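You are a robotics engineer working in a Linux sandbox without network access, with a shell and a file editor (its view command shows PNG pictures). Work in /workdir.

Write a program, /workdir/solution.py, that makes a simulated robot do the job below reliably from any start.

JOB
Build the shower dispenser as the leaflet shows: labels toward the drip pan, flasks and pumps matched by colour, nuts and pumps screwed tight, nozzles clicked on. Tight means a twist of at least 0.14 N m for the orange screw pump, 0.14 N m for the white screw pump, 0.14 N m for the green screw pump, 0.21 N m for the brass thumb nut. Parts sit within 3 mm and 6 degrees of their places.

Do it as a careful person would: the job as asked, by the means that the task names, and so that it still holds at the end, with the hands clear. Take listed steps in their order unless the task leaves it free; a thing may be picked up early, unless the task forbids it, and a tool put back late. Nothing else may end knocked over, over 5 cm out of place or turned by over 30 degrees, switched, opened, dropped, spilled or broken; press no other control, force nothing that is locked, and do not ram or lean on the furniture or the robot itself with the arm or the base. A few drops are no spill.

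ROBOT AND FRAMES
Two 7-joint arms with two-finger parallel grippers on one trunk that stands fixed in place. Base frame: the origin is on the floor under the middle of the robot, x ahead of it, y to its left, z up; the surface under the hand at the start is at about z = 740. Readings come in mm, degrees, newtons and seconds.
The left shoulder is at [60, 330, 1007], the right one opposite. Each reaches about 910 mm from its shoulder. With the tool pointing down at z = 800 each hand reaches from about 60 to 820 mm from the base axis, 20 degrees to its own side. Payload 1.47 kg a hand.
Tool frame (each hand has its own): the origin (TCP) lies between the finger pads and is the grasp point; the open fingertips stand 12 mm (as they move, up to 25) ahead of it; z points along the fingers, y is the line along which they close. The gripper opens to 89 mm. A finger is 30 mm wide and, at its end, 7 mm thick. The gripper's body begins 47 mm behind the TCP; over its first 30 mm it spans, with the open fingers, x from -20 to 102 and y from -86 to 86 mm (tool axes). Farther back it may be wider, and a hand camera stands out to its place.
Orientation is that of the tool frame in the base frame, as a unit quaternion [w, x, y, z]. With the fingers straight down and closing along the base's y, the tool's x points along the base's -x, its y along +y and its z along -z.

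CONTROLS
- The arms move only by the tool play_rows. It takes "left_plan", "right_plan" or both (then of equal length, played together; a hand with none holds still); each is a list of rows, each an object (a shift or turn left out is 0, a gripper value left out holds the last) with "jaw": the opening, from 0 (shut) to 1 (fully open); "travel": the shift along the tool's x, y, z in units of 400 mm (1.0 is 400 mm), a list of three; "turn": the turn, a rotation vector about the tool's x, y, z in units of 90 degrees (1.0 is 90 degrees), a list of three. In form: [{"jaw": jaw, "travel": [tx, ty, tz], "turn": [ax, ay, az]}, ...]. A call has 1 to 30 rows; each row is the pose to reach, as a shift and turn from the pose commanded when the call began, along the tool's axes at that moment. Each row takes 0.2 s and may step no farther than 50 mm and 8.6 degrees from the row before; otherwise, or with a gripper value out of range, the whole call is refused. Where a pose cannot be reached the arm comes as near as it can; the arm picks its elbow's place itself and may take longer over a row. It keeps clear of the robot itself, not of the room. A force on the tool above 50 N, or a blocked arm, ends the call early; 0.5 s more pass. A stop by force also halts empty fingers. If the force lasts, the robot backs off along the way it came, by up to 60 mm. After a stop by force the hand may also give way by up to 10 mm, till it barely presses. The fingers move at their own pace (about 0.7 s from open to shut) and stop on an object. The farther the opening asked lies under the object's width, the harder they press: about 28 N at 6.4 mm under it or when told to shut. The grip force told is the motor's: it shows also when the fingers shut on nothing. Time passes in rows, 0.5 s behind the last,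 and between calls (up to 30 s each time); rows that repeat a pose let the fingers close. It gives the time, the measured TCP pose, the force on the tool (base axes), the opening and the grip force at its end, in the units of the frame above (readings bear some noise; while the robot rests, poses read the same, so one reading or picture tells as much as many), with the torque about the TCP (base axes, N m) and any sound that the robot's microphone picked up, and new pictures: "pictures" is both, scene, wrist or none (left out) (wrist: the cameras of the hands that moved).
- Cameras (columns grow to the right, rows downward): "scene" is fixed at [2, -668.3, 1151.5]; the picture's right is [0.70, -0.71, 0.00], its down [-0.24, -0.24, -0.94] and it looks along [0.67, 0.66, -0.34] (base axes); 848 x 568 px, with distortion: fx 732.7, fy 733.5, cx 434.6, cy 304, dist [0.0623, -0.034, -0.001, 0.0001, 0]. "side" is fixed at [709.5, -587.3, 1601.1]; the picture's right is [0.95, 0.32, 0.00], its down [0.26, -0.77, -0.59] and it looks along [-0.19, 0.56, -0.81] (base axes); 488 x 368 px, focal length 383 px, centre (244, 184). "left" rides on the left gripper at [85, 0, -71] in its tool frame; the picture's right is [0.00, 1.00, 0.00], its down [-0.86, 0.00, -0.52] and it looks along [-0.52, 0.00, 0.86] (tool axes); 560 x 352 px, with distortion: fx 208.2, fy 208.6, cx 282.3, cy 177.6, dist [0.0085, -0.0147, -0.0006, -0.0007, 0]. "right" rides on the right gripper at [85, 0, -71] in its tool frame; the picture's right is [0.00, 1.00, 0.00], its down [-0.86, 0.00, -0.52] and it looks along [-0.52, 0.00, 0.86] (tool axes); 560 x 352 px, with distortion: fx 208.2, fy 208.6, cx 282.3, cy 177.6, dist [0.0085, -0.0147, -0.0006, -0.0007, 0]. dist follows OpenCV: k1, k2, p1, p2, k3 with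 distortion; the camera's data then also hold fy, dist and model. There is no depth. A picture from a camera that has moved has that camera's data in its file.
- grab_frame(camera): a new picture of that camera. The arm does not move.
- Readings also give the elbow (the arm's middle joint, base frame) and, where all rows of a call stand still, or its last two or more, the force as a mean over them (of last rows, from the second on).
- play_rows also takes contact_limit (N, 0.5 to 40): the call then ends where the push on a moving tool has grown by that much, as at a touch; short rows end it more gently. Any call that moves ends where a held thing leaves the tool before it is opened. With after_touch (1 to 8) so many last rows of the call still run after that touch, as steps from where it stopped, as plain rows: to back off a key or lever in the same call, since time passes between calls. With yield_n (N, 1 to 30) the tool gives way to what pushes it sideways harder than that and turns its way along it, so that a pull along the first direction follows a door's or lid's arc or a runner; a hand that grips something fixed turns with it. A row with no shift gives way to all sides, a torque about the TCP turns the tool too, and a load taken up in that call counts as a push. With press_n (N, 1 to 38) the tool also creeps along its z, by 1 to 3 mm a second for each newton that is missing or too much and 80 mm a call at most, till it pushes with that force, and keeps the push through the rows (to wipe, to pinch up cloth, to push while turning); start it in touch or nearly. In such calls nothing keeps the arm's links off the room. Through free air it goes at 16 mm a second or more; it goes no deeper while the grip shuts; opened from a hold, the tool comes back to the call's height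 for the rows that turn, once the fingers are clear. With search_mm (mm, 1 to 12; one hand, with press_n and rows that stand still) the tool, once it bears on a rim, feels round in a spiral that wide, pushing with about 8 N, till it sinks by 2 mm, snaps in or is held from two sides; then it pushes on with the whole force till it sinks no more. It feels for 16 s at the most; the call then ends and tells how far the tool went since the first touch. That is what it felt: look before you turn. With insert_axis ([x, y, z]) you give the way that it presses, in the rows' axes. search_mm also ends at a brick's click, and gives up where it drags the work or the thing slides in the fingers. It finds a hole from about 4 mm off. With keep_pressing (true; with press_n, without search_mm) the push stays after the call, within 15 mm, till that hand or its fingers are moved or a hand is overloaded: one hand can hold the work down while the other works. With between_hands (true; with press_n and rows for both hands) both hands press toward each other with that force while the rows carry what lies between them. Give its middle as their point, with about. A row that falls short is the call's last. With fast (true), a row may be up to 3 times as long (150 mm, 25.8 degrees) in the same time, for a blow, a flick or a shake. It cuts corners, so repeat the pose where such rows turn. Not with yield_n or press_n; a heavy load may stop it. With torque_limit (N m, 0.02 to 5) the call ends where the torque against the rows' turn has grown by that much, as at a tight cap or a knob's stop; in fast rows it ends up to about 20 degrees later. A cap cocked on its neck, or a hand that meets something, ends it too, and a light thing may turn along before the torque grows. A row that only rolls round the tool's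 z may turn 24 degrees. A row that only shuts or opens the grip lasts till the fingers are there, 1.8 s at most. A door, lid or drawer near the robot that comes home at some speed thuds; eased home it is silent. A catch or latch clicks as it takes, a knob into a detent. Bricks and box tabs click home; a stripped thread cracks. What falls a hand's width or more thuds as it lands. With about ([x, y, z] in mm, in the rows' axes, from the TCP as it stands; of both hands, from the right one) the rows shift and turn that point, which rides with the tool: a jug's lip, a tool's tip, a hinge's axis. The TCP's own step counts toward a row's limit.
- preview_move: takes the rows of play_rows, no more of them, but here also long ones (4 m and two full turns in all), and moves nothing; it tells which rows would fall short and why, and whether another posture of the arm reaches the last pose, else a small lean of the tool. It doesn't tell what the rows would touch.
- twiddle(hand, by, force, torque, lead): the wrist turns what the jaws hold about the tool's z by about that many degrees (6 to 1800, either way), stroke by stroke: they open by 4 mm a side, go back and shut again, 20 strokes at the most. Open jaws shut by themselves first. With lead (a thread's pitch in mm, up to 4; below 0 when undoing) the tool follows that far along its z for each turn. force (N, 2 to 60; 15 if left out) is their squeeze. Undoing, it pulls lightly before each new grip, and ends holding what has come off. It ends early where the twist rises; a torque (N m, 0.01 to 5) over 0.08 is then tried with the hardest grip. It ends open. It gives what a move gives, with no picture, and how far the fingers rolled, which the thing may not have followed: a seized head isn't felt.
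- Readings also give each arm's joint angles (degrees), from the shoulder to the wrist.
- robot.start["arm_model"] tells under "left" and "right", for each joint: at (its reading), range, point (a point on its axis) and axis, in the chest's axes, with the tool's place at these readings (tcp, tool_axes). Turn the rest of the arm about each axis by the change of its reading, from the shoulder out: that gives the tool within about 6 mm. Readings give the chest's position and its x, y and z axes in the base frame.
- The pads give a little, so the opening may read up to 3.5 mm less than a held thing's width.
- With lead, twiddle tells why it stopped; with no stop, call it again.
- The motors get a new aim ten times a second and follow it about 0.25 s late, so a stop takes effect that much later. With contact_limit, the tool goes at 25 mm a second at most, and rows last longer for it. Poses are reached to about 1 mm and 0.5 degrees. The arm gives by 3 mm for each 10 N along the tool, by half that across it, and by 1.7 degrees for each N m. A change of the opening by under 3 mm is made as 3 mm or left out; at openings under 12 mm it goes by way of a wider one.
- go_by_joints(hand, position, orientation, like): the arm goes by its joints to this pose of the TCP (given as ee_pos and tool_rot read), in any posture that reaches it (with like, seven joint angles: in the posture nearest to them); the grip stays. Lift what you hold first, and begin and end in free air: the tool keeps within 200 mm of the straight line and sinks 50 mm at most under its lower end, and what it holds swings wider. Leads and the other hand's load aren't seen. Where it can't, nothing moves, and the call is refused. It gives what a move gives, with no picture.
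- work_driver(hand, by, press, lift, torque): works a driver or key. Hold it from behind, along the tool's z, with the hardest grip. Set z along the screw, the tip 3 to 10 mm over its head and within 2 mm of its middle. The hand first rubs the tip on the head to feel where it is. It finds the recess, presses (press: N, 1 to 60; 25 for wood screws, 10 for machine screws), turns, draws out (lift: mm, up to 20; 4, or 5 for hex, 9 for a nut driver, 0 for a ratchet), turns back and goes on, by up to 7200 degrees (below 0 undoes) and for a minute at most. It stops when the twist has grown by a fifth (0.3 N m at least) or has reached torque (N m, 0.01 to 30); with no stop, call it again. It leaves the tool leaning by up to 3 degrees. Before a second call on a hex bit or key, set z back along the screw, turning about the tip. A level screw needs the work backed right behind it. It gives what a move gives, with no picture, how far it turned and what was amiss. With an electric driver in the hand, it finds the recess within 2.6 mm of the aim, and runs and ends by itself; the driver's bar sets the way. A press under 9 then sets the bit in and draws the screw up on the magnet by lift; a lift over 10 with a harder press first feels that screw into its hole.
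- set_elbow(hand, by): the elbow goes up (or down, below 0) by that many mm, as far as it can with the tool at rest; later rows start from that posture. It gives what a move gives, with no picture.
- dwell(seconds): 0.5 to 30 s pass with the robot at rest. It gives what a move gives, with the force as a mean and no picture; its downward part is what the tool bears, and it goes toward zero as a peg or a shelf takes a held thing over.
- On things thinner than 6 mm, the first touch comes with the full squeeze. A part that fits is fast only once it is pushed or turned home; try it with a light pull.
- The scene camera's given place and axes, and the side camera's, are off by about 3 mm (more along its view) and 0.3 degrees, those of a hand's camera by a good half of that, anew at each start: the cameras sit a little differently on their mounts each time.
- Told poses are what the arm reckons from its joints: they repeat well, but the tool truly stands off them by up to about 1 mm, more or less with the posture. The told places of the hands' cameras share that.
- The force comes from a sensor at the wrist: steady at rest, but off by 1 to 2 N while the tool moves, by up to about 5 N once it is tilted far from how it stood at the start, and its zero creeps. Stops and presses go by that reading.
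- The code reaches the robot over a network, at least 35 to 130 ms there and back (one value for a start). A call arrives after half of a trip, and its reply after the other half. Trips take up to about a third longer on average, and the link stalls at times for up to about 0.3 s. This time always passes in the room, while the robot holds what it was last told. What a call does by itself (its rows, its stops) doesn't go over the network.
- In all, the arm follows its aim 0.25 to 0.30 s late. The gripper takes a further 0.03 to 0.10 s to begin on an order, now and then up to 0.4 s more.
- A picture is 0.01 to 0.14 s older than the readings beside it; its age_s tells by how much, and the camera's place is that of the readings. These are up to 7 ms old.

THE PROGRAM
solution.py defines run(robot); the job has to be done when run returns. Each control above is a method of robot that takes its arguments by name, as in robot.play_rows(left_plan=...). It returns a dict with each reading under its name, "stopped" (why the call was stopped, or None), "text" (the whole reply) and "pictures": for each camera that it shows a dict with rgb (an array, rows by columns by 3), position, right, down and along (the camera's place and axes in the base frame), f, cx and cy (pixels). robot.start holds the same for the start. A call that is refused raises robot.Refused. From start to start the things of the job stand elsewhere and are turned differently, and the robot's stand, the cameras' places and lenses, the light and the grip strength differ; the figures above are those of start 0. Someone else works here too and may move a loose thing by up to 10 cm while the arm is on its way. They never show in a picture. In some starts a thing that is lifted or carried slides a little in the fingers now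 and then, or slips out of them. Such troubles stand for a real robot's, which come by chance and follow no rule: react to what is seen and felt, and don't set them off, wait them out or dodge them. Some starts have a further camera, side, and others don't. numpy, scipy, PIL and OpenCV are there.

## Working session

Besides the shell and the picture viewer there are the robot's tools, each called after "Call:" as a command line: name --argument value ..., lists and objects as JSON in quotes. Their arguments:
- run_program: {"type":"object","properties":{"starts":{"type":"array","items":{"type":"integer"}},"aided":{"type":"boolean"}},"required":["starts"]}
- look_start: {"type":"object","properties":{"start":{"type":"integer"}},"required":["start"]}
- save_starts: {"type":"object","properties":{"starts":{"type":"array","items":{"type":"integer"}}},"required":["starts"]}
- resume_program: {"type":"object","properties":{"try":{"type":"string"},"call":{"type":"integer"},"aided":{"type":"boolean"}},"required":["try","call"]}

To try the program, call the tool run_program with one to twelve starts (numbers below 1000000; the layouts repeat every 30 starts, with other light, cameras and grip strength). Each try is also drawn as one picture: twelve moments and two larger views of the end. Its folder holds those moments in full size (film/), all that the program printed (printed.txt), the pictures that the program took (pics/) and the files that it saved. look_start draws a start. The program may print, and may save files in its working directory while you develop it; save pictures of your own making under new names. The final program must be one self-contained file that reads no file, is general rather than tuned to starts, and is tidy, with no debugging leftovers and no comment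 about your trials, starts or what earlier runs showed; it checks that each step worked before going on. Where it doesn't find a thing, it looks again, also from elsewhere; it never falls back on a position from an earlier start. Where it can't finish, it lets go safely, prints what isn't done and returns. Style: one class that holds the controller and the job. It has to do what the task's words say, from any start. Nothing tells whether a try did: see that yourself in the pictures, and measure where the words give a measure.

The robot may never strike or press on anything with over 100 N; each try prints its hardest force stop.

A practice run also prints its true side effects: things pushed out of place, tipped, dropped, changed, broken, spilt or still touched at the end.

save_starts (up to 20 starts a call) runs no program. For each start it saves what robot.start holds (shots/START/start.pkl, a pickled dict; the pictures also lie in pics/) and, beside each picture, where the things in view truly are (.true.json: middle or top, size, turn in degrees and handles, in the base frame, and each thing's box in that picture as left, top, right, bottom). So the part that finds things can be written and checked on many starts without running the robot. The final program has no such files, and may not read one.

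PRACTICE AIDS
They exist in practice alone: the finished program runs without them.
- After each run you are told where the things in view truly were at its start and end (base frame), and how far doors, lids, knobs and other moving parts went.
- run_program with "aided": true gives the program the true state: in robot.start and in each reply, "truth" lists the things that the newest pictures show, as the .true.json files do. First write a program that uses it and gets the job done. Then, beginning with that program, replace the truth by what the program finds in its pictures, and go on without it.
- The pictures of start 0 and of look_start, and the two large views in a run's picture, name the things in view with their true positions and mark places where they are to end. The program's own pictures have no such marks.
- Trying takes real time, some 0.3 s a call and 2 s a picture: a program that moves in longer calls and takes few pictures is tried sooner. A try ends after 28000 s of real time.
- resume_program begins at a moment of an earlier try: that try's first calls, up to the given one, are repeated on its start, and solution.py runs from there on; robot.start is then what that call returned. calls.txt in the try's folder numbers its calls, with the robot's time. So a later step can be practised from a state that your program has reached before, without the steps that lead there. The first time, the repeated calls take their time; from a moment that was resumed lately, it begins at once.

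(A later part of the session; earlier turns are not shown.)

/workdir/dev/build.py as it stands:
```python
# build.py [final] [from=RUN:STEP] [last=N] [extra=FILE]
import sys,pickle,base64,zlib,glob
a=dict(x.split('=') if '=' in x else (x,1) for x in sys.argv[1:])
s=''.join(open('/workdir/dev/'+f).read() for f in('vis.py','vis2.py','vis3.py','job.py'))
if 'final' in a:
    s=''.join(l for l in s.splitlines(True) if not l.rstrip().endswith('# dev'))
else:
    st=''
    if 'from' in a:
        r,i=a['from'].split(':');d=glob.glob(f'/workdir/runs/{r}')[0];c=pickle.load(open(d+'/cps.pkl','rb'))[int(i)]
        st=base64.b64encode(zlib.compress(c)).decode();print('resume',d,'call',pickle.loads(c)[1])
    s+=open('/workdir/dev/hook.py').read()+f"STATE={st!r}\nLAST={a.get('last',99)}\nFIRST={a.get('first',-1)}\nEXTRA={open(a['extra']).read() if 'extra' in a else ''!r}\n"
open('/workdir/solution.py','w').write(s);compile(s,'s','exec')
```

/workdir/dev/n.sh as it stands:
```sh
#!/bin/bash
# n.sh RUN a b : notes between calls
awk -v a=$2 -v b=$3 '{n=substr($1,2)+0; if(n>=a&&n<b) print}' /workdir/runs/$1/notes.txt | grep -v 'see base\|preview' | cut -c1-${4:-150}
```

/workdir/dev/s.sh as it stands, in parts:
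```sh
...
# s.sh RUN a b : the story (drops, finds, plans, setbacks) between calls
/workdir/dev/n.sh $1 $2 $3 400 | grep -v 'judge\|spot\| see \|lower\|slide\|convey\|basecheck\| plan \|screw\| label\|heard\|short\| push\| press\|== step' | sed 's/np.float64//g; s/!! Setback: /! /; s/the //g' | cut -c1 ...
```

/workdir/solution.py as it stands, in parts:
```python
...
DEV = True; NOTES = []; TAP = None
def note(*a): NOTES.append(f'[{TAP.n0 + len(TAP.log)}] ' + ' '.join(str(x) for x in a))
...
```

Call:
run_program --starts '[91,92,67,68,69,70,71,102,73,74,75,76]'

```text
start 91: the program ran to its end; ended at 1668 s after 653 calls; force stops 0; side effects: none; picture: runs/038_start91/film.png
truly, at the start (base frame, mm): dispenser base middle [538.0, -43.0, 809.0], turned -89.0 degrees; square shampoo flask middle [769.0, 381.0, 803.0], turned -101.0 degrees; square conditioner flask middle [723.0, 202.0, 803.0], turned -82.0 degrees; square body wash flask middle [683.0, 345.0, 803.0], turned -124.0 degrees; yoke plate middle [715.0, 0.0, 759.0], turned -90.0 degrees; post sleeve middle [578.0, 237.0, 793.0], turned -66.0 degrees; post sleeve middle [615.0, 166.0, 793.0], turned -79.0 degrees; blue drip pan middle [446.0, 273.0, 750.0], turned -90.0 degrees; drip grid middle [422.0, -7.0, 755.0], turned -98.0 degrees; orange screw pump middle [670.0, -300.0, 803.0], turned -90.0 degrees; black nozzle middle [550.0, -243.0, 749.0], turned -107.0 degrees; white screw pump middle [670.0, -360.0, 803.0], turned -90.0 degrees; black nozzle middle [567.0, -317.0, 749.0], turned -60.0 degrees; green screw pump middle [670.0, -240.0, 803.0], turned -90.0 degrees; black nozzle middle [447.0, -318.0, 749.0], turned -92.0 degrees; brass thumb nut middle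 [402.0, -126.0, 750.0], turned -86.0 degrees
truly, at the end (base frame, mm): dispenser base middle [537.0, -43.0, 809.0], turned -89.0 degrees; square shampoo flask middle [566.0, 26.0, 815.0], turned -89.0 degrees; square conditioner flask middle [567.0, -42.0, 815.0], turned -89.0 degrees; square body wash flask middle [567.0, -110.0, 815.0], turned -89.0 degrees; yoke plate middle [567.0, -42.0, 861.0], turned -89.0 degrees; post sleeve middle [569.0, -164.0, 805.0], turned -20.0 degrees; post sleeve middle [564.0, 80.0, 805.0], turned -18.0 degrees; blue drip pan middle [504.0, -43.0, 762.0], turned -89.0 degrees; drip grid middle [505.0, -45.0, 771.0], turned -89.0 degrees; orange screw pump middle [566.0, 26.0, 848.0], turned -74.0 degrees; black nozzle middle [551.0, 26.0, 900.0], turned -89.0 degrees; white screw pump middle [567.0, -42.0, 848.0], turned -44.0 degrees; black nozzle middle [553.0, -110.0, 900.0], turned -90.0 degrees; green screw pump middle [567.0, -110.0, 848.0], turned -75.0 degrees; black nozzle middle [552.0, -42.0, 900.0], turned -90.0 degrees; brass thumb nut middle [564.0, 80.0, 874.0], turned -63.0 degrees
[653] all done

start 92: the program ran to its end; ended at 1668 s after 637 calls; force stops 0; side effects: none; picture: runs/038_start92/film.png
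truly, at the start (base frame, mm): dispenser base middle [579.0, -26.0, 809.0], turned -100.0 degrees; square shampoo flask middle [590.0, 366.0, 803.0], turned -72.0 degrees; square conditioner flask middle [688.0, 237.0, 803.0], turned -74.0 degrees; square body wash flask middle [709.0, 319.0, 803.0], turned -99.0 degrees; yoke plate middle [715.0, 0.0, 759.0], turned -90.0 degrees; post sleeve middle [626.0, 232.0, 793.0], turned -68.0 degrees; post sleeve middle [528.0, 311.0, 793.0], turned -112.0 degrees; blue drip pan middle [429.0, 182.0, 750.0], turned -86.0 degrees; drip grid middle [459.0, -78.0, 755.0], turned -90.0 degrees; orange screw pump middle [670.0, -300.0, 803.0], turned -90.0 degrees; black nozzle middle [529.0, -223.0, 749.0], turned -119.0 degrees; white screw pump middle [670.0, -360.0, 803.0], turned -90.0 degrees; black nozzle middle [565.0, -306.0, 749.0], turned -116.0 degrees; green screw pump middle [670.0, -240.0, 803.0], turned -90.0 degrees; black nozzle middle [573.0, -413.0, 749.0], turned -109.0 degrees; brass thumb nut middle [435.0, -238.0, 750.0], turned -99.0 degrees
truly, at the end (base frame, mm): dispenser base middle [578.0, -26.0, 809.0], turned -100.0 degrees; square shampoo flask middle [620.0, 36.0, 815.0], turned -100.0 degrees; square conditioner flask middle [607.0, -31.0, 815.0], turned -100.0 degrees; square body wash flask middle [595.0, -97.0, 815.0], turned -100.0 degrees; yoke plate middle [608.0, -31.0, 861.0], turned -100.0 degrees; post sleeve middle [586.0, -151.0, 805.0], turned -33.0 degrees; post sleeve middle [629.0, 89.0, 805.0], turned -78.0 degrees; blue drip pan middle [545.0, -20.0, 762.0], turned -100.0 degrees; drip grid middle [546.0, -20.0, 771.0], turned -100.0 degrees; orange screw pump middle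 [620.0, 36.0, 848.0], turned -55.0 degrees; black nozzle middle [593.0, -28.0, 900.0], turned -101.0 degrees; white screw pump middle [607.0, -31.0, 848.0], turned -56.0 degrees; black nozzle middle [606.0, 39.0, 900.0], turned -100.0 degrees; green screw pump middle [595.0, -97.0, 848.0], turned -85.0 degrees; black nozzle middle [581.0, -95.0, 900.0], turned -101.0 degrees; brass thumb nut middle [629.0, 89.0, 874.0], turned -71.0 degrees
[637] all done

start 67: the program ran to its end; ended at 1925 s after 755 calls; force stops 0; side effects: none; picture: runs/038_start67/film.png
truly, at the start (base frame, mm): dispenser base middle [594.0, -33.0, 809.0], turned -90.0 degrees; square shampoo flask middle [636.0, 372.0, 803.0], turned -106.0 degrees; square conditioner flask middle [716.0, 225.0, 803.0], turned -58.0 degrees; square body wash flask middle [637.0, 202.0, 803.0], turned -96.0 degrees; yoke plate middle [715.0, 0.0, 759.0], turned -90.0 degrees; post sleeve middle [617.0, 149.0, 793.0], turned -86.0 degrees; post sleeve middle [439.0, 309.0, 793.0], turned -87.0 degrees; blue drip pan middle [512.0, 246.0, 750.0], turned -91.0 degrees; drip grid middle [442.0, -3.0, 755.0], turned -93.0 degrees; orange screw pump middle [670.0, -300.0, 803.0], turned -90.0 degrees; black nozzle middle [571.0, -237.0, 749.0], turned -77.0 degrees; white screw pump middle [670.0, -360.0, 803.0], turned -90.0 degrees; black nozzle middle [490.0, -302.0, 749.0], turned -101.0 degrees; green screw pump middle [670.0, -240.0, 803.0], turned -90.0 degrees; black nozzle middle [466.0, -404.0, 749.0], turned -83.0 degrees; brass thumb nut middle [481.0, -162.0, 750.0], turned -89.0 degrees
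truly, at the end (base frame, mm): dispenser base middle [593.0, -33.0, 809.0], turned -90.0 degrees; square shampoo flask middle [623.0, 35.0, 815.0], turned -90.0 degrees; square conditioner flask middle [623.0, -34.0, 815.0], turned -90.0 degrees; square body wash flask middle [622.0, -101.0, 815.0], turned -90.0 degrees; yoke plate middle [623.0, -34.0, 861.0], turned -90.0 degrees; post sleeve middle [622.0, -155.0, 805.0], turned -71.0 degrees; post sleeve middle [623.0, 89.0, 805.0], turned 0.0 degrees; blue drip pan middle [560.0, -34.0, 762.0], turned -90.0 degrees; drip grid middle [560.0, -34.0, 771.0], turned -90.0 degrees; orange screw pump middle [623.0, 35.0, 848.0], turned -46.0 degrees; black nozzle middle [608.0, -101.0, 900.0], turned -90.0 degrees; white screw pump middle [623.0, -34.0, 848.0], turned -45.0 degrees; black nozzle middle [609.0, 35.0, 900.0], turned -90.0 degrees; green screw pump middle [622.0, -101.0, 848.0], turned -76.0 degrees; black nozzle middle [609.0, -33.0, 900.0], turned -91.0 degrees; brass thumb nut middle [623.0, 88.0, 874.0], turned -67.0 degrees
[755] all done

start 68: the program ran to its end; ended at 1533 s after 727 calls; force stops 0; side effects: disp bottle1 is still touched; picture: runs/038_start68/film.png
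truly, at the start (base frame, mm): dispenser base middle [579.0, -1.0, 809.0], turned -84.0 degrees; square shampoo flask middle [666.0, 378.0, 803.0], turned -102.0 degrees; square conditioner flask middle [643.0, 222.0, 803.0], turned -116.0 degrees; square body wash flask middle [721.0, 187.0, 803.0], turned -118.0 degrees; yoke plate middle [715.0, 0.0, 759.0], turned -90.0 degrees; post sleeve middle [579.0, 254.0, 793.0], turned -108.0 degrees; post sleeve middle [636.0, 309.0, 793.0], turned -60.0 degrees; blue drip pan middle [420.0, 308.0, 750.0], turned -86.0 degrees; drip grid middle [449.0, 83.0, 755.0], turned -95.0 degrees; orange screw pump middle [670.0, -300.0, 803.0], turned -90.0 degrees; black nozzle middle [508.0, -245.0, 749.0], turned -136.0 degrees; white screw pump middle [670.0, -360.0, 803.0], turned -90.0 degrees; black nozzle middle [513.0, -301.0, 749.0], turned -90.0 degrees; green screw pump middle [670.0, -240.0, 803.0], turned -90.0 degrees; black nozzle middle [512.0, -410.0, 749.0], turned -102.0 degrees; brass thumb nut middle [418.0, -154.0, 750.0], turned -119.0 degrees
truly, at the end (base frame, mm): dispenser base middle [579.0, -1.0, 809.0], turned -84.0 degrees; square shampoo flask middle [606.0, 18.0, 788.0], turned 109.0 degrees; square conditioner flask middle [610.0, 2.0, 873.0], turned -84.0 degrees; square body wash flask middle [721.0, 187.0, 803.0], turned -118.0 degrees; yoke plate middle [466.0, 450.0, 743.0], turned -90.0 degrees; post sleeve middle [579.0, 254.0, 793.0], turned -108.0 degrees; post sleeve middle [636.0, 309.0, 793.0], turned -60.0 degrees; blue drip pan middle [546.0, -4.0, 762.0], turned -84.0 degrees; drip grid middle [547.0, -4.0, 771.0], turned -84.0 degrees; orange screw pump middle [670.0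, -300.0, 803.0], turned -90.0 degrees; black nozzle middle [508.0, -245.0, 749.0], turned -136.0 degrees; white screw pump middle [670.0, -360.0, 803.0], turned -90.0 degrees; black nozzle middle [513.0, -301.0, 749.0], turned -90.0 degrees; green screw pump middle [670.0, -240.0, 803.0], turned -90.0 degrees; black nozzle middle [512.0, -410.0, 749.0], turned -102.0 degrees; brass thumb nut middle [418.0, -154.0, 750.0], turned -119.0 degrees
[727] FAILED step 3

start 69: the program ran to its end; ended at 1806 s after 693 calls; force stops 1, the hardest at 50 N; side effects: none; picture: runs/038_start69/film.png
truly, at the start (base frame, mm): dispenser base middle [573.0, -2.0, 809.0], turned -75.0 degrees; square shampoo flask middle [697.0, 381.0, 803.0], turned -121.0 degrees; square conditioner flask middle [629.0, 238.0, 803.0], turned -111.0 degrees; square body wash flask middle [780.0, 218.0, 803.0], turned -115.0 degrees; yoke plate middle [715.0, 0.0, 759.0], turned -90.0 degrees; post sleeve middle [568.0, 233.0, 793.0], turned -118.0 degrees; post sleeve middle [640.0, 342.0, 793.0], turned -80.0 degrees; blue drip pan middle [493.0, 272.0, 750.0], turned -105.0 degrees; drip grid middle [438.0, 54.0, 755.0], turned -91.0 degrees; orange screw pump middle [670.0, -300.0, 803.0], turned -90.0 degrees; black nozzle middle [539.0, -230.0, 749.0], turned -95.0 degrees; white screw pump middle [670.0, -360.0, 803.0], turned -90.0 degrees; black nozzle middle [530.0, -288.0, 749.0], turned -114.0 degrees; green screw pump middle [670.0, -240.0, 803.0], turned -90.0 degrees; black nozzle middle [556.0, -408.0, 749.0], turned -67.0 degrees; brass thumb nut middle [441.0, -260.0, 750.0], turned -56.0 degrees
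truly, at the end (base frame, mm): dispenser base middle [572.0, -3.0, 809.0], turned -75.0 degrees; square shampoo flask middle [583.0, 71.0, 815.0], turned -75.0 degrees; square conditioner flask middle [600.0, 5.0, 815.0], turned -75.0 degrees; square body wash flask middle [618.0, -61.0, 815.0], turned -75.0 degrees; yoke plate middle [601.0, 4.0, 861.0], turned -75.0 degrees; post sleeve middle [569.0, 123.0, 805.0], turned -58.0 degrees; post sleeve middle [632.0, -113.0, 805.0], turned -34.0 degrees; blue drip pan middle [540.0, -12.0, 762.0], turned -75.0 degrees; drip grid middle [540.0, -12.0, 771.0], turned -75.0 degrees; orange screw pump middle [583.0, 71.0, 848.0], turned -59.0 degrees; black nozzle middle [587.0, 1.0, 900.0], turned -75.0 degrees; white screw pump middle [600.0, 5.0, 848.0], turned -45.0 degrees; black nozzle middle [569.0, 67.0, 900.0], turned -75.0 degrees; green screw pump middle [618.0, -61.0, 848.0], turned -75.0 degrees; black nozzle middle [604.0, -64.0, 900.0], turned -76.0 degrees; brass thumb nut middle [569.0, 123.0, 874.0], turned -35.0 degrees
[693] all done

start 70: the program ran to its end; ended at 1715 s after 633 calls; force stops 0; side effects: none; picture: runs/038_start70/film.png
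truly, at the start (base frame, mm): dispenser base middle [579.0, -35.0, 809.0], turned -93.0 degrees; square shampoo flask middle [568.0, 422.0, 803.0], turned -111.0 degrees; square conditioner flask middle [642.0, 223.0, 803.0], turned -115.0 degrees; square body wash flask middle [650.0, 334.0, 803.0], turned -112.0 degrees; yoke plate middle [715.0, 0.0, 759.0], turned -90.0 degrees; post sleeve middle [464.0, 147.0, 793.0], turned -69.0 degrees; post sleeve middle [584.0, 267.0, 793.0], turned -100.0 degrees; blue drip pan middle [472.0, 264.0, 750.0], turned -79.0 degrees; drip grid middle [418.0, 37.0, 755.0], turned -92.0 degrees; orange screw pump middle [670.0, -300.0, 803.0], turned -90.0 degrees; black nozzle middle [541.0, -251.0, 749.0], turned -110.0 degrees; white screw pump middle [670.0, -360.0, 803.0], turned -90.0 degrees; black nozzle middle [415.0, -169.0, 749.0], turned -91.0 degrees; green screw pump middle [670.0, -240.0, 803.0], turned -90.0 degrees; black nozzle middle [504.0, -315.0, 749.0], turned -61.0 degrees; brass thumb nut middle [448.0, -116.0, 750.0], turned -85.0 degrees
truly, at the end (base frame, mm): dispenser base middle [579.0, -35.0, 809.0], turned -93.0 degrees; square shampoo flask middle [612.0, 32.0, 815.0], turned -93.0 degrees; square conditioner flask middle [608.0, -36.0, 815.0], turned -93.0 degrees; square body wash flask middle [605.0, -104.0, 815.0], turned -93.0 degrees; yoke plate middle [608.0, -36.0, 861.0], turned -93.0 degrees; post sleeve middle [602.0, -158.0, 805.0], turned -162.0 degrees; post sleeve middle [614.0, 86.0, 805.0], turned -57.0 degrees; blue drip pan middle [546.0, -34.0, 762.0], turned -93.0 degrees; drip grid middle [547.0, -34.0, 771.0], turned -93.0 degrees; orange screw pump middle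 [612.0, 32.0, 848.0], turned -48.0 degrees; black nozzle middle [597.0, 32.0, 900.0], turned -92.0 degrees; white screw pump middle [608.0, -36.0, 848.0], turned -47.0 degrees; black nozzle middle [594.0, -36.0, 900.0], turned -92.0 degrees; green screw pump middle [605.0, -104.0, 848.0], turned -77.0 degrees; black nozzle middle [591.0, -103.0, 900.0], turned -94.0 degrees; brass thumb nut middle [614.0, 85.0, 874.0], turned -77.0 degrees
[633] all done

start 71: the program ran to its end; ended at 1727 s after 639 calls; force stops 0; side effects: none; picture: runs/038_start71/film.png
truly, at the start (base frame, mm): dispenser base middle [547.0, 30.0, 809.0], turned -94.0 degrees; square shampoo flask middle [669.0, 401.0, 803.0], turned -65.0 degrees; square conditioner flask middle [761.0, 206.0, 803.0], turned -114.0 degrees; square body wash flask middle [713.0, 282.0, 803.0], turned -90.0 degrees; yoke plate middle [715.0, 0.0, 759.0], turned -90.0 degrees; post sleeve middle [509.0, 237.0, 793.0], turned -85.0 degrees; post sleeve middle [657.0, 281.0, 793.0], turned -103.0 degrees; blue drip pan middle [438.0, 307.0, 750.0], turned -93.0 degrees; drip grid middle [409.0, -39.0, 755.0], turned -90.0 degrees; orange screw pump middle [670.0, -300.0, 803.0], turned -90.0 degrees; black nozzle middle [568.0, -213.0, 749.0], turned -113.0 degrees; white screw pump middle [670.0, -360.0, 803.0], turned -90.0 degrees; black nozzle middle [558.0, -281.0, 749.0], turned -89.0 degrees; green screw pump middle [670.0, -240.0, 803.0], turned -90.0 degrees; black nozzle middle [444.0, -370.0, 749.0], turned -73.0 degrees; brass thumb nut middle [488.0, -208.0, 750.0], turned -63.0 degrees
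truly, at the end (base frame, mm): dispenser base middle [546.0, 30.0, 809.0], turned -94.0 degrees; square shampoo flask middle [581.0, 96.0, 815.0], turned -94.0 degrees; square conditioner flask middle [576.0, 28.0, 815.0], turned -94.0 degrees; square body wash flask middle [571.0, -40.0, 815.0], turned -94.0 degrees; yoke plate middle [576.0, 27.0, 861.0], turned -94.0 degrees; post sleeve middle [567.0, -94.0, 805.0], turned -45.0 degrees; post sleeve middle [585.0, 149.0, 805.0], turned -62.0 degrees; blue drip pan middle [513.0, 31.0, 762.0], turned -94.0 degrees; drip grid middle [513.0, 32.0, 771.0], turned -94.0 degrees; orange screw pump middle [581.0, 96.0, 848.0], turned -49.0 degrees; black nozzle middle [566.0, 97.0, 900.0], turned -94.0 degrees; white screw pump middle [576.0, 28.0, 848.0], turned -49.0 degrees; black nozzle middle [557.0, -39.0, 900.0], turned -94.0 degrees; green screw pump middle [571.0, -40.0, 848.0], turned -79.0 degrees; black nozzle middle [562.0, 29.0, 900.0], turned -94.0 degrees; brass thumb nut middle [584.0, 149.0, 874.0], turned -47.0 degrees
[639] all done

start 102: the program ran to its end; ended at 1766 s after 663 calls; force stops 0; side effects: none; picture: runs/038_start102/film.png
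truly, at the start (base frame, mm): dispenser base middle [553.0, 21.0, 809.0], turned -99.0 degrees; square shampoo flask middle [767.0, 272.0, 803.0], turned -120.0 degrees; square conditioner flask middle [691.0, 213.0, 803.0], turned -78.0 degrees; square body wash flask middle [625.0, 295.0, 803.0], turned -113.0 degrees; yoke plate middle [715.0, 0.0, 759.0], turned -90.0 degrees; post sleeve middle [547.0, 250.0, 793.0], turned -70.0 degrees; post sleeve middle [540.0, 301.0, 793.0], turned -63.0 degrees; blue drip pan middle [449.0, 317.0, 750.0], turned -111.0 degrees; drip grid middle [421.0, -50.0, 755.0], turned -96.0 degrees; orange screw pump middle [670.0, -300.0, 803.0], turned -90.0 degrees; black nozzle middle [648.0, -161.0, 749.0], turned -85.0 degrees; white screw pump middle [670.0, -360.0, 803.0], turned -90.0 degrees; black nozzle middle [552.0, -236.0, 749.0], turned -128.0 degrees; green screw pump middle [670.0, -240.0, 803.0], turned -90.0 degrees; black nozzle middle [513.0, -324.0, 749.0], turned -76.0 degrees; brass thumb nut middle [451.0, -243.0, 750.0], turned -68.0 degrees
truly, at the end (base frame, mm): dispenser base middle [552.0, 21.0, 809.0], turned -99.0 degrees; square shampoo flask middle [592.0, 85.0, 815.0], turned -99.0 degrees; square conditioner flask middle [582.0, 17.0, 815.0], turned -99.0 degrees; square body wash flask middle [571.0, -50.0, 815.0], turned -99.0 degrees; yoke plate middle [581.0, 17.0, 861.0], turned -99.0 degrees; post sleeve middle [563.0, -103.0, 805.0], turned -34.0 degrees; post sleeve middle [600.0, 138.0, 805.0], turned -56.0 degrees; blue drip pan middle [520.0, 26.0, 762.0], turned -98.0 degrees; drip grid middle [521.0, 25.0, 771.0], turned -99.0 degrees; orange screw pump middle [592.0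, 85.0, 848.0], turned -24.0 degrees; black nozzle middle [557.0, -48.0, 900.0], turned -99.0 degrees; white screw pump middle [582.0, 17.0, 848.0], turned -38.0 degrees; black nozzle middle [578.0, 87.0, 900.0], turned -99.0 degrees; green screw pump middle [571.0, -50.0, 848.0], turned -54.0 degrees; black nozzle middle [568.0, 19.0, 900.0], turned -99.0 degrees; brass thumb nut middle [600.0, 138.0, 874.0], turned -45.0 degrees
[663] all done

start 73: the program ran to its end; ended at 1971 s after 772 calls; force stops 0; side effects: none; picture: runs/038_start73/film.png
truly, at the start (base frame, mm): dispenser base middle [582.0, -34.0, 809.0], turned -77.0 degrees; square shampoo flask middle [554.0, 411.0, 803.0], turned -69.0 degrees; square conditioner flask middle [636.0, 166.0, 803.0], turned -110.0 degrees; square body wash flask middle [701.0, 299.0, 803.0], turned -109.0 degrees; yoke plate middle [715.0, 0.0, 759.0], turned -90.0 degrees; post sleeve middle [525.0, 216.0, 793.0], turned -116.0 degrees; post sleeve middle [573.0, 212.0, 793.0], turned -56.0 degrees; blue drip pan middle [426.0, 265.0, 750.0], turned -86.0 degrees; drip grid middle [452.0, 71.0, 755.0], turned -89.0 degrees; orange screw pump middle [670.0, -300.0, 803.0], turned -90.0 degrees; black nozzle middle [583.0, -243.0, 749.0], turned -103.0 degrees; white screw pump middle [670.0, -360.0, 803.0], turned -90.0 degrees; black nozzle middle [442.0, -307.0, 749.0], turned -54.0 degrees; green screw pump middle [670.0, -240.0, 803.0], turned -90.0 degrees; black nozzle middle [440.0, -387.0, 749.0], turned -117.0 degrees; brass thumb nut middle [421.0, -129.0, 750.0], turned -77.0 degrees
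truly, at the end (base frame, mm): dispenser base middle [582.0, -34.0, 809.0], turned -77.0 degrees; square shampoo flask middle [595.0, 39.0, 815.0], turned -78.0 degrees; square conditioner flask middle [610.0, -28.0, 815.0], turned -77.0 degrees; square body wash flask middle [625.0, -94.0, 815.0], turned -78.0 degrees; yoke plate middle [611.0, -28.0, 861.0], turned -77.0 degrees; post sleeve middle [584.0, 91.0, 805.0], turned -29.0 degrees; post sleeve middle [637.0, -147.0, 805.0], turned 30.0 degrees; blue drip pan middle [550.0, -42.0, 762.0], turned -78.0 degrees; drip grid middle [550.0, -41.0, 771.0], turned -78.0 degrees; orange screw pump middle [595.0, 39.0, 848.0], turned -62.0 degrees; black nozzle middle [596.0, -31.0, 900.0], turned -77.0 degrees; white screw pump middle [610.0, -28.0, 848.0], turned -48.0 degrees; black nozzle middle [611.0, -97.0, 900.0], turned -78.0 degrees; green screw pump middle [625.0, -94.0, 848.0], turned -77.0 degrees; black nozzle middle [581.0, 35.0, 900.0], turned -77.0 degrees; brass thumb nut middle [583.0, 91.0, 874.0], turned -56.0 degrees
[772] all done

start 74: the program ran to its end; ended at 3738 s after 1497 calls; force stops 0; side effects: none; picture: runs/038_start74/film.png
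truly, at the start (base frame, mm): dispenser base middle [540.0, -33.0, 809.0], turned -89.0 degrees; square shampoo flask middle [568.0, 383.0, 803.0], turned -94.0 degrees; square conditioner flask middle [700.0, 211.0, 803.0], turned -103.0 degrees; square body wash flask middle [590.0, 176.0, 803.0], turned -84.0 degrees; yoke plate middle [715.0, 0.0, 759.0], turned -90.0 degrees; post sleeve middle [558.0, 233.0, 793.0], turned -66.0 degrees; post sleeve middle [604.0, 290.0, 793.0], turned -64.0 degrees; blue drip pan middle [467.0, 251.0, 750.0], turned -83.0 degrees; drip grid middle [424.0, -73.0, 755.0], turned -99.0 degrees; orange screw pump middle [670.0, -300.0, 803.0], turned -90.0 degrees; black nozzle middle [563.0, -246.0, 749.0], turned -129.0 degrees; white screw pump middle [670.0, -360.0, 803.0], turned -90.0 degrees; black nozzle middle [571.0, -301.0, 749.0], turned -82.0 degrees; green screw pump middle [670.0, -240.0, 803.0], turned -90.0 degrees; black nozzle middle [491.0, -395.0, 749.0], turned -101.0 degrees; brass thumb nut middle [464.0, -232.0, 750.0], turned -85.0 degrees
truly, at the end (base frame, mm): dispenser base middle [540.0, -33.0, 809.0], turned -89.0 degrees; square shampoo flask middle [568.0, 35.0, 815.0], turned -89.0 degrees; square conditioner flask middle [569.0, -33.0, 815.0], turned -89.0 degrees; square body wash flask middle [571.0, -101.0, 816.0], turned -89.0 degrees; yoke plate middle [569.0, -33.0, 861.0], turned -89.0 degrees; post sleeve middle [571.0, -155.0, 805.0], turned -20.0 degrees; post sleeve middle [567.0, 89.0, 805.0], turned -17.0 degrees; blue drip pan middle [511.0, -34.0, 765.0], turned -89.0 degrees; drip grid middle [511.0, -36.0, 774.0], turned -89.0 degrees; orange screw pump middle [568.0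, 35.0, 848.0], turned -74.0 degrees; black nozzle middle [554.0, 35.0, 900.0], turned -89.0 degrees; white screw pump middle [569.0, -33.0, 848.0], turned -60.0 degrees; black nozzle middle [-101.0, -175.0, 55.0], turned -100.0 degrees; green screw pump middle [571.0, -101.0, 848.0], turned -74.0 degrees; black nozzle middle [555.0, -33.0, 900.0], turned -89.0 degrees; brass thumb nut middle [571.0, -155.0, 874.0], turned -88.0 degrees
[1497] 04, in find
    if DEV and len(part.not_at) > 5: raise SystemExit("lost")  # dev
                                     ^^^^^^^^^^^^^^^^^^^^^^^^
SystemExit: lost

start 75: the program ran to its end; ended at 2228 s after 853 calls; force stops 0; side effects: none; picture: runs/038_start75/film.png
truly, at the start (base frame, mm): dispenser base middle [538.0, -32.0, 809.0], turned -88.0 degrees; square shampoo flask middle [760.0, 272.0, 803.0], turned -112.0 degrees; square conditioner flask middle [666.0, 232.0, 803.0], turned -94.0 degrees; square body wash flask middle [776.0, 192.0, 803.0], turned -97.0 degrees; yoke plate middle [715.0, 0.0, 759.0], turned -90.0 degrees; post sleeve middle [563.0, 175.0, 793.0], turned -122.0 degrees; post sleeve middle [527.0, 329.0, 793.0], turned -125.0 degrees; blue drip pan middle [457.0, 245.0, 750.0], turned -101.0 degrees; drip grid middle [418.0, 6.0, 755.0], turned -100.0 degrees; orange screw pump middle [670.0, -300.0, 803.0], turned -90.0 degrees; black nozzle middle [571.0, -243.0, 749.0], turned -133.0 degrees; white screw pump middle [670.0, -360.0, 803.0], turned -90.0 degrees; black nozzle middle [555.0, -298.0, 749.0], turned -95.0 degrees; green screw pump middle [670.0, -240.0, 803.0], turned -90.0 degrees; black nozzle middle [463.0, -363.0, 749.0], turned -53.0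 degrees; brass thumb nut middle [418.0, -215.0, 750.0], turned -79.0 degrees
truly, at the end (base frame, mm): dispenser base middle [538.0, -32.0, 809.0], turned -88.0 degrees; square shampoo flask middle [566.0, 37.0, 815.0], turned -88.0 degrees; square conditioner flask middle [568.0, -31.0, 815.0], turned -88.0 degrees; square body wash flask middle [570.0, -99.0, 815.0], turned -89.0 degrees; yoke plate middle [568.0, -32.0, 861.0], turned -88.0 degrees; post sleeve middle [565.0, 91.0, 805.0], turned -60.0 degrees; post sleeve middle [571.0, -154.0, 805.0], turned -93.0 degrees; blue drip pan middle [506.0, -32.0, 762.0], turned -88.0 degrees; drip grid middle [507.0, -32.0, 771.0], turned -89.0 degrees; orange screw pump middle [566.0, 37.0, 848.0], turned -72.0 degrees; black nozzle middle [552.0, 37.0, 900.0], turned -88.0 degrees; white screw pump middle [568.0, -31.0, 848.0], turned -44.0 degrees; black nozzle middle [555.0, -99.0, 900.0], turned -89.0 degrees; green screw pump middle [570.0, -99.0, 848.0], turned -72.0 degrees; black nozzle middle [553.0, -31.0, 900.0], turned -89.0 degrees; brass thumb nut middle [564.0, 91.0, 874.0], turned -71.0 degrees
[853] all done

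start 76: the program ran to its end; ended at 1718 s after 618 calls; force stops 0; side effects: none; picture: runs/038_start76/film.png
truly, at the start (base frame, mm): dispenser base middle [594.0, 22.0, 809.0], turned -88.0 degrees; square shampoo flask middle [571.0, 365.0, 803.0], turned -55.0 degrees; square conditioner flask middle [673.0, 233.0, 803.0], turned -101.0 degrees; square body wash flask middle [759.0, 286.0, 803.0], turned -76.0 degrees; yoke plate middle [715.0, 0.0, 759.0], turned -90.0 degrees; post sleeve middle [598.0, 203.0, 793.0], turned -84.0 degrees; post sleeve middle [551.0, 304.0, 793.0], turned -116.0 degrees; blue drip pan middle [444.0, 225.0, 750.0], turned -68.0 degrees; drip grid middle [460.0, -101.0, 755.0], turned -86.0 degrees; orange screw pump middle [670.0, -300.0, 803.0], turned -90.0 degrees; black nozzle middle [548.0, -258.0, 749.0], turned -92.0 degrees; white screw pump middle [670.0, -360.0, 803.0], turned -90.0 degrees; black nozzle middle [415.0, -269.0, 749.0], turned -97.0 degrees; green screw pump middle [670.0, -240.0, 803.0], turned -90.0 degrees; black nozzle middle [546.0, -369.0, 749.0], turned -106.0 degrees; brass thumb nut middle [456.0, -221.0, 750.0], turned -92.0 degrees
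truly, at the end (base frame, mm): dispenser base middle [593.0, 22.0, 809.0], turned -88.0 degrees; square shampoo flask middle [620.0, 92.0, 815.0], turned -87.0 degrees; square conditioner flask middle [623.0, 23.0, 815.0], turned -88.0 degrees; square body wash flask middle [625.0, -44.0, 815.0], turned -88.0 degrees; yoke plate middle [622.0, 23.0, 861.0], turned -88.0 degrees; post sleeve middle [627.0, -99.0, 805.0], turned -51.0 degrees; post sleeve middle [617.0, 146.0, 805.0], turned -69.0 degrees; blue drip pan middle [561.0, 21.0, 762.0], turned -88.0 degrees; drip grid middle [561.0, 22.0, 771.0], turned -88.0 degrees; orange screw pump middle [620.0, 92.0, 848.0], turned -42.0 degrees; black nozzle middle [608.0, 23.0, 900.0], turned -88.0 degrees; white screw pump middle [623.0, 23.0, 848.0], turned -42.0 degrees; black nozzle middle [605.0, 91.0, 900.0], turned -87.0 degrees; green screw pump middle [625.0, -44.0, 848.0], turned -73.0 degrees; black nozzle middle [611.0, -45.0, 900.0], turned -89.0 degrees; brass thumb nut middle [617.0, 145.0, 874.0], turned -84.0 degrees
[618] all done
```

```bash
cd /workdir; cat dev/s.sh; grep -v "judge\|spot\|slide" runs/038_start68/notes.txt | awk -F'[][]' '$2>=100' | sed 's/np.float64//g' | cut -c1-150 | head -120
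```

```text
#!/bin/bash
# s.sh RUN a b : the story (drops, finds, plans, setbacks) between calls
/workdir/dev/n.sh $1 $2 $3 400 | grep -v 'judge\|spot\| see \|lower\|slide\|convey\|basecheck\| plan \|screw\| label\|heard\|short\| push\| press\|== step' | sed 's/np.float64//g; s/!! Setback: /! /; s/the //g' | cut -c1-${4:-130} | awk '{k=$0; sub(/^\[[0-9]+\] /,"",k); if(k!=p1&&k!=p2) print; p2=p1; p1=k}'
[101] found the pan (427.4 289.3 740.0|-0.0 -0.0 -175.8) 0 [427.43 289.29 741.8 ] 0.73
[101]  see sleeve 4 (-0.2 -0.5 0.0|0.0 0.0 0.0) q0.87 s1.00
[101]  see pan 4 (0.0 0.0 0.0|0.0 0.0 0.0) q0.61 s0.97
[101]  see grid 4 (-0.2 -0.5 0.0|0.0 0.0 0.1) q0.75 s0.86
[102] plan ('left', 8, 270) 6.6
[108]  see base 2 (-0.0 -0.2 -0.1|-0.0 -0.0 -0.0) q0.85 s0.90
[110]  see pan 1 (0.1 0.6 0.0|0.0 0.0 0.4) q0.78 s0.88
[112]  see pan 1 (-0.3 -0.6 0.0|0.0 0.0 -0.4) q0.67 s1.00
[114]  grip 42.2 (-0.5 -0.2 -0.1|-0.0 0.0 -0.3)
[116]  convey [30 35 50 63 90 98]
[117] SLIP from (427.7 289.2 740.5|-0.0 -0.0 -175.8) at (538.7 13.4 837.2|0.2 0.4 -174.2) to (545.8 -4.4 837.8|0.0 -0.0 -174.2) stopped in row 17 (lef
[117] !! Setback: the pan slipped out of the fingers.
[152] found the pan (524.5 47.3 759.3|0.0 0.0 5.6) 0 [524.5   47.3  761.08] 0.75
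[152]  see pan 4 (0.0 0.0 0.0|0.0 0.0 -0.0) q0.75 s0.96
[152]  see grid 4 (-0.1 0.4 0.0|0.0 0.0 0.1) q0.62 s0.78
[153] plan ('left', -8, 90) 7.0
[159]  see base 2 (-0.0 0.0 0.4|-0.0 0.0 0.0) q0.82 s0.93
[161]  see pan 1 (0.1 0.1 0.0|0.0 0.0 -0.1) q0.68 s0.94
[163]  see pan 1 (0.1 0.3 0.0|0.0 0.0 0.0) q0.72 s0.97
[165]  grip 42.2 (0.1 -0.2 0.3|-0.0 0.1 -0.1)
[168] SLIP from (524.6 47.7 759.2|0.0 0.0 5.5) at (524.5 47.7 759.0|0.0 -0.2 5.4) to (524.6 47.7 759.2|-0.0 -0.0 5.5) None
[168] !! Setback: the pan slipped out of the fingers.
[203] found the pan (523.7 47.0 758.6|0.0 0.0 6.0) 0 [523.72  47.02 760.44] 0.67
[203]  see pan 4 (0.0 -0.0 0.0|0.0 0.0 0.0) q0.67 s0.97
[203]  see grid 4 (0.4 0.1 0.0|0.0 0.0 -0.0) q0.51 s0.65
[207] plan ('right', 8, 270) 7.6
[211]  see base 2 (0.0 -1.2 -0.7|-0.0 -0.0 -0.1) q0.82 s0.92
[213]  see pan 1 (0.6 -0.3 0.0|0.0 0.0 -0.1) q0.79 s0.89
[215]  see pan 1 (0.3 -0.2 0.0|0.0 0.0 0.0) q0.80 s0.99
[217]  grip 42.2 (0.4 -0.1 -0.3|-0.0 0.2 -0.1)
[219]  convey [80 93]
[225]  lower [ 0.5  0.6  0.9  0.1  0.1 -0.1] [-0.4, 0.0, 0.3]
[234]  see base 2 (0.1 0.1 0.0|-0.0 -0.0 0.0) q0.79 s0.90
[234]  see pan 3 (0.2 -0.1 -0.7|-0.2 0.3 -0.3) q0.80 s0.96
[234] == step 1 grid steel t=611.4 cpu=216
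[235] plan ('right', 0, 270) 5.1
[237]  see grid 1 (1.0 -1.4 0.0|0.0 0.0 -0.3) q0.96 s1.00
[239]  see grid 1 (-0.2 0.3 0.0|0.0 0.0 0.1) q0.75 s0.99
[241]  grip 6.1 (0.1 0.2 0.2|-0.0 -0.2 0.0)
[243]  convey [30 51 65]
[250]  lower [ 0.6 -0.   0.6  0.1 -0.1 -0. ] [0.1, 0.0, 0.2]
[259]  see base 2 (0.0 -0.3 -0.1|-0.0 -0.0 -0.0) q0.79 s0.89
[259]  see grid 3 (0.4 0.2 1.0|0.0 0.6 -0.1) q0.93 s1.00
[259] == step 2 flask orange t=654.4 cpu=220
[261] plan ('left', 25, 90) 6.7
[261] aside (465.0 450.0 740.0|0.0 0.0 0.0)
[263]  see yoke 1 (-0.0 0.9 0.0|0.0 0.0 -0.0) q0.97 s0.98
[265]  see yoke 1 (-0.2 0.6 0.0|0.0 0.0 0.0) q0.96 s0.94
[267]  grip 38.1 (1.0 -0.1 0.0|-0.2 0.0 0.1)
[269]  convey [109 142 142 153 153 153 153 153 153]
[278] plan ('left', 0, 90) 3.1
[283]  see base 2 (-0.1 1.8 -0.3|0.0 -0.0 0.1) q0.82 s0.92
[285]  see flask 1 (0.0 0.1 0.0|0.0 0.0 1.2) q0.65 s1.00
[287]  see flask 1 (-0.1 0.0 0.0|0.0 0.0 -0.2) q0.62 s1.00
[289]  grip 43.9 (0.3 -0.2 0.1|-0.1 0.1 0.0)
[291]  convey [ 90 126 147 147 157 157]
[298]  lower [-0.7  0.5  0.2  0.2  0.2 -0. ] [0.2, 2.6, 0.1]
[307]  see base 2 (0.1 -0.0 0.3|0.0 -0.0 0.0) q0.81 s0.89
[307]  see flask 3 (-0.7 -0.2 -0.1|0.2 0.3 0.2) q0.70 s0.93
[307]  label 5.7
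[307] == step 3 flask white t=754.5 cpu=226
[308] plan ('left', 0, 90) 5.2
[310]  see flask 1 (0.0 0.1 0.0|0.0 0.0 0.6) q0.82 s0.83
[312]  see flask 1 (0.0 -0.3 0.0|0.0 0.0 -0.1) q0.74 s0.79
[314]  grip 43.9 (-0.5 -0.3 -0.2|0.0 0.0 -0.2)
[316]  convey [ 80 133 159 159 159]
[321]  lower [-0.3 -0.  58.7  0.2  0.1 -0. ] [0.5, -0.2, -0.6]
[322] short (607.1 1.7 889.9|-133.3 120.2 0.5) (611.1 -2.0 918.0|-133.4 120.3 -1.8) [30.6, 36.2, 0.7, 74.7, -0.6, 68.0, -52.8] 
[323] !! Setback: the left hand did not get where it should.
[324] short (610.5 -1.6 903.0|-133.0 120.1 -1.6) (608.5 0.2 917.7|-133.1 120.0 -0.7) [30.8, 35.9, 0.6, 75.1, -1.1, 68.4, -52.5] 
[325] !! Setback: the left hand did not get where it should.
[326] short (608.8 0.1 911.8|-133.1 120.2 -0.4) (608.4 0.8 917.6|-132.8 120.3 -0.0) [30.8, 36.1, 0.6, 74.6, -1.2, 69.1, -52.5] 
[327] !! Setback: the left hand did not get where it should.
[328]  convey [129 159 159 159 159]
[369] found the white flask (641.2 222.6 740.0|0.0 0.0 -23.7) 0 [641.25 222.59 792.65] 0.53
[369]  label [4.  0.5 1.9 0.5]
[369]  see flask 4 (-0.4 -0.2 0.0|0.0 0.0 1.1) q0.52 s0.87
[369]  see sleeve 4 (0.3 0.3 0.0|0.0 0.0 0.0) q0.89 s1.00
[369]  see sleeve 4 (0.1 -0.5 0.0|0.0 0.0 0.0) q0.93 s1.00
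[369]  see flask 4 (0.0 0.1 0.0|0.0 0.0 -0.1) q0.55 s0.66
[371] plan ('left', 8, 90) 5.3
[376]  see base 2 (0.1 -0.3 -0.4|0.0 -0.0 0.0) q0.62 s0.51
[378]  see flask 1 (0.6 0.2 0.0|0.0 0.0 -1.0) q0.85 s0.90
[380]  see flask 1 (0.1 -0.4 0.0|0.0 0.0 -1.0) q0.73 s0.90
[382]  grip 43.9 (-0.3 0.0 -0.2|0.2 -0.1 -0.1)
[384]  convey [ 81 132 158 158 158]
[389]  lower [ 0.2  0.5 58.6  0.   0.1  0. ] [0.8, 0.4, -0.7]
[390] short (607.5 3.6 865.9|129.7 -116.9 9.1) (611.8 -1.6 894.6|129.0 -116.8 11.0) [16.7, 34.3, 16.0, 84.7, -2.3, 56.3, -53.6] 
[391] !! Setback: the left hand did not get where it should.
[392] short (610.5 -1.3 879.6|129.9 -117.0 11.4) (608.8 1.3 894.2|129.9 -116.6 10.9) [16.8, 33.3, 15.7, 86.3, -2.6, 55.6, -52.9] 
[393] !! Setback: the left hand did not get where it should.
[394] short (609.1 1.2 888.4|129.5 -116.9 10.5) (607.5 2.2 894.0|129.8 -117.4 9.8) [17.0, 33.4, 15.6, 85.8, -3.0, 56.6, -52.9] 
[395] !! Setback: the left hand did not get where it should.
[396]  convey [128 159 159 159 159]
[436] found the white flask (642.2 225.4 740.0|0.0 0.0 69.1) 0 [642.15 225.38 792.65] 0.65
[436]  label [0.4 0.6 0.7 3.6]
[436]  see flask 4 (0.1 -0.0 0.0|0.0 0.0 -0.9) q0.47 s0.91
[436]  see sleeve 4 (-0.2 0.0 0.0|0.0 0.0 0.0) q0.84 s1.00
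[436]  see sleeve 4 (-0.1 0.5 0.0|0.0 0.0 0.0) q0.91 s1.00
[436]  see flask 4 (0.1 0.1 0.0|0.0 0.0 -0.3) q0.65 s0.77
[437] plan ('left', 0, 90) 5.5
[442]  see base 2 (-0.2 0.1 -0.1|0.0 -0.0 -0.0) q0.62 s0.51
[444]  see flask 1 (0.2 -0.1 0.0|0.0 0.0 -0.8) q0.79 s0.84
[446]  see flask 1 (-0.0 0.1 0.0|0.0 0.0 -0.4) q0.73 s0.82
[448]  grip 43.9 (0.2 -0.3 -0.2|-0.2 0.0 0.2)
[450]  convey [ 81 132 158 158 158]
[455]  lower [ 0.4 -0.4 58.8 -0.  -0.1 -0. ] [0.9, 0.9, -0.9]
[456] short (607.8 1.7 864.0|133.3 -120.9 0.3) (612.1 -2.6 890.9|133.0 -120.8 2.2) [21.5, 38.1, 13.3, 77.1, -8.3, 64.4, -49.1] 
[457] !! Setback: the left hand did not get where it should.
[458] short (610.8 -2.4 877.7|-133.1 120.8 -2.7) (608.6 0.5 890.7|133.2 -121.0 1.8) [21.6, 37.2, 13.1, 78.5, -8.6, 64.2, -48.7] 
[459] !! Setback: the left hand did not get where it should.
[460] short (609.0 0.4 886.6|133.3 -121.0 1.1) (608.2 0.7 890.9|-133.1 120.7 -0.7) [21.9, 37.5, 13.0, 77.7, -9.0, 65.2, -48.4] 
[461] !! Setback: the left hand did not get where it should.
[462]  convey [128 158 159 159 159]
[502] found the white flask (643.7 227.4 740.0|0.0 0.0 -18.7) 0 [643.75 227.37 792.65] 0.6
[502]  label [3.  0.6 0.7 0.6]
[502]  see flask 4 (-0.2 0.4 0.0|0.0 0.0 3.7) q0.49 s0.95
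[502]  see sleeve 4 (0.0 -0.0 0.0|0.0 0.0 0.0) q0.89 s1.00
[502]  see sleeve 4 (0.2 -0.3 0.0|0.0 0.0 0.0) q0.85 s1.00
[502]  see flask 4 (-0.0 0.0 0.0|0.0 0.0 0.3) q0.65 s0.88
```

View /workdir/runs/038_start68/film.png

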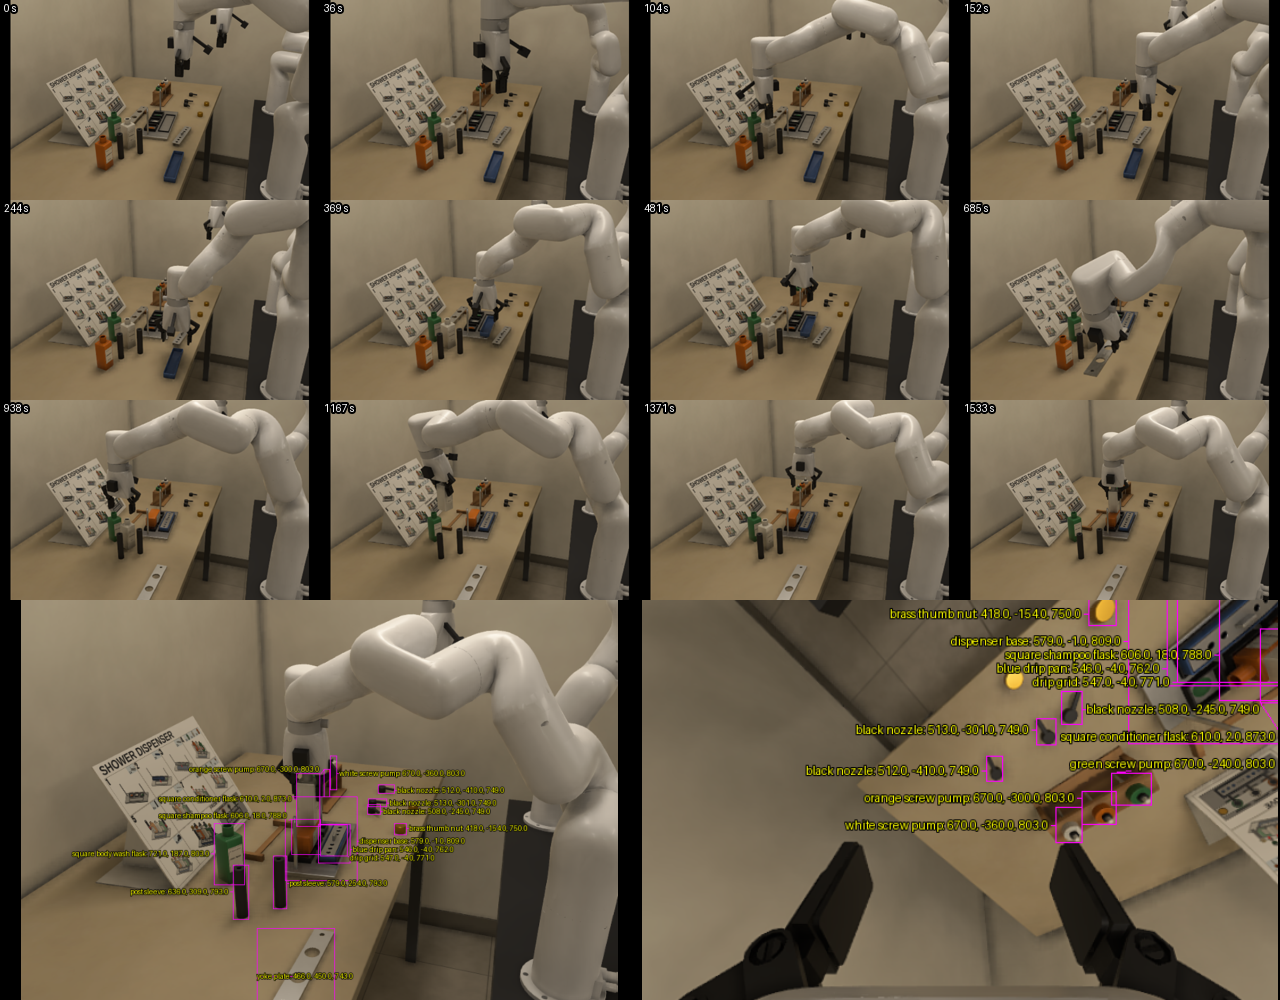

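```bash
cd /workdir && python3 dev/build.py final && grep -c "note(\|DEV\|traceback\|pickle" solution.py; wc -l solution.py
```

```text
0
1920 solution.py
```

Call:
run_program --starts '[77]'

```text
start 77: the program ran to its end; ended at 2868 s after 1112 calls; force stops 0; side effects: none; picture: runs/039_start77/film.png
truly, at the start (base frame, mm): dispenser base middle [609.0, -27.0, 809.0], turned -92.0 degrees; square shampoo flask middle [743.0, 345.0, 803.0], turned -84.0 degrees; square conditioner flask middle [753.0, 208.0, 803.0], turned -104.0 degrees; square body wash flask middle [628.0, 247.0, 803.0], turned -125.0 degrees; yoke plate middle [715.0, 0.0, 759.0], turned -90.0 degrees; post sleeve middle [559.0, 183.0, 793.0], turned -103.0 degrees; post sleeve middle [569.0, 330.0, 793.0], turned -109.0 degrees; blue drip pan middle [473.0, 297.0, 750.0], turned -77.0 degrees; drip grid middle [420.0, 28.0, 755.0], turned -99.0 degrees; orange screw pump middle [670.0, -300.0, 803.0], turned -90.0 degrees; black nozzle middle [578.0, -228.0, 749.0], turned -117.0 degrees; white screw pump middle [670.0, -360.0, 803.0], turned -90.0 degrees; black nozzle middle [449.0, -299.0, 749.0], turned -91.0 degrees; green screw pump middle [670.0, -240.0, 803.0], turned -90.0 degrees; black nozzle middle [496.0, -387.0, 749.0], turned -117.0 degrees; brass thumb nut middle [490.0, -121.0, 750.0], turned -125.0 degrees
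truly, at the end (base frame, mm): dispenser base middle [608.0, -27.0, 809.0], turned -92.0 degrees; square shampoo flask middle [641.0, 40.0, 815.0], turned -92.0 degrees; square conditioner flask middle [638.0, -28.0, 815.0], turned -92.0 degrees; square body wash flask middle [635.0, -96.0, 815.0], turned -92.0 degrees; yoke plate middle [638.0, -27.0, 861.0], turned -92.0 degrees; post sleeve middle [643.0, 94.0, 805.0], turned -46.0 degrees; post sleeve middle [633.0, -149.0, 805.0], turned -52.0 degrees; blue drip pan middle [576.0, -26.0, 762.0], turned -92.0 degrees; drip grid middle [576.0, -26.0, 771.0], turned -92.0 degrees; orange screw pump middle [641.0, 40.0, 848.0], turned -48.0 degrees; black nozzle middle [626.0, 40.0, 900.0], turned -92.0 degrees; white screw pump middle [638.0, -28.0, 848.0], turned -47.0 degrees; black nozzle middle [621.0, -95.0, 900.0], turned -93.0 degrees; green screw pump middle [635.0, -96.0, 848.0], turned -77.0 degrees; black nozzle middle [624.0, -28.0, 900.0], turned -92.0 degrees; brass thumb nut middle [642.0, 94.0, 874.0], turned -108.0 degrees
Setback: the nozzle slipped out of the fingers.
Setback: the right hand did not get where it should.
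Setback: the nozzle did not come between the fingers.
Setback: the nozzle does not stand yet.
Setback: the nozzle does not stand yet.
Setback: the nozzle slipped out of the fingers.
Setback: the nozzle does not stand yet.
Setback: the nozzle does not stand yet.
The dispenser is built.
```

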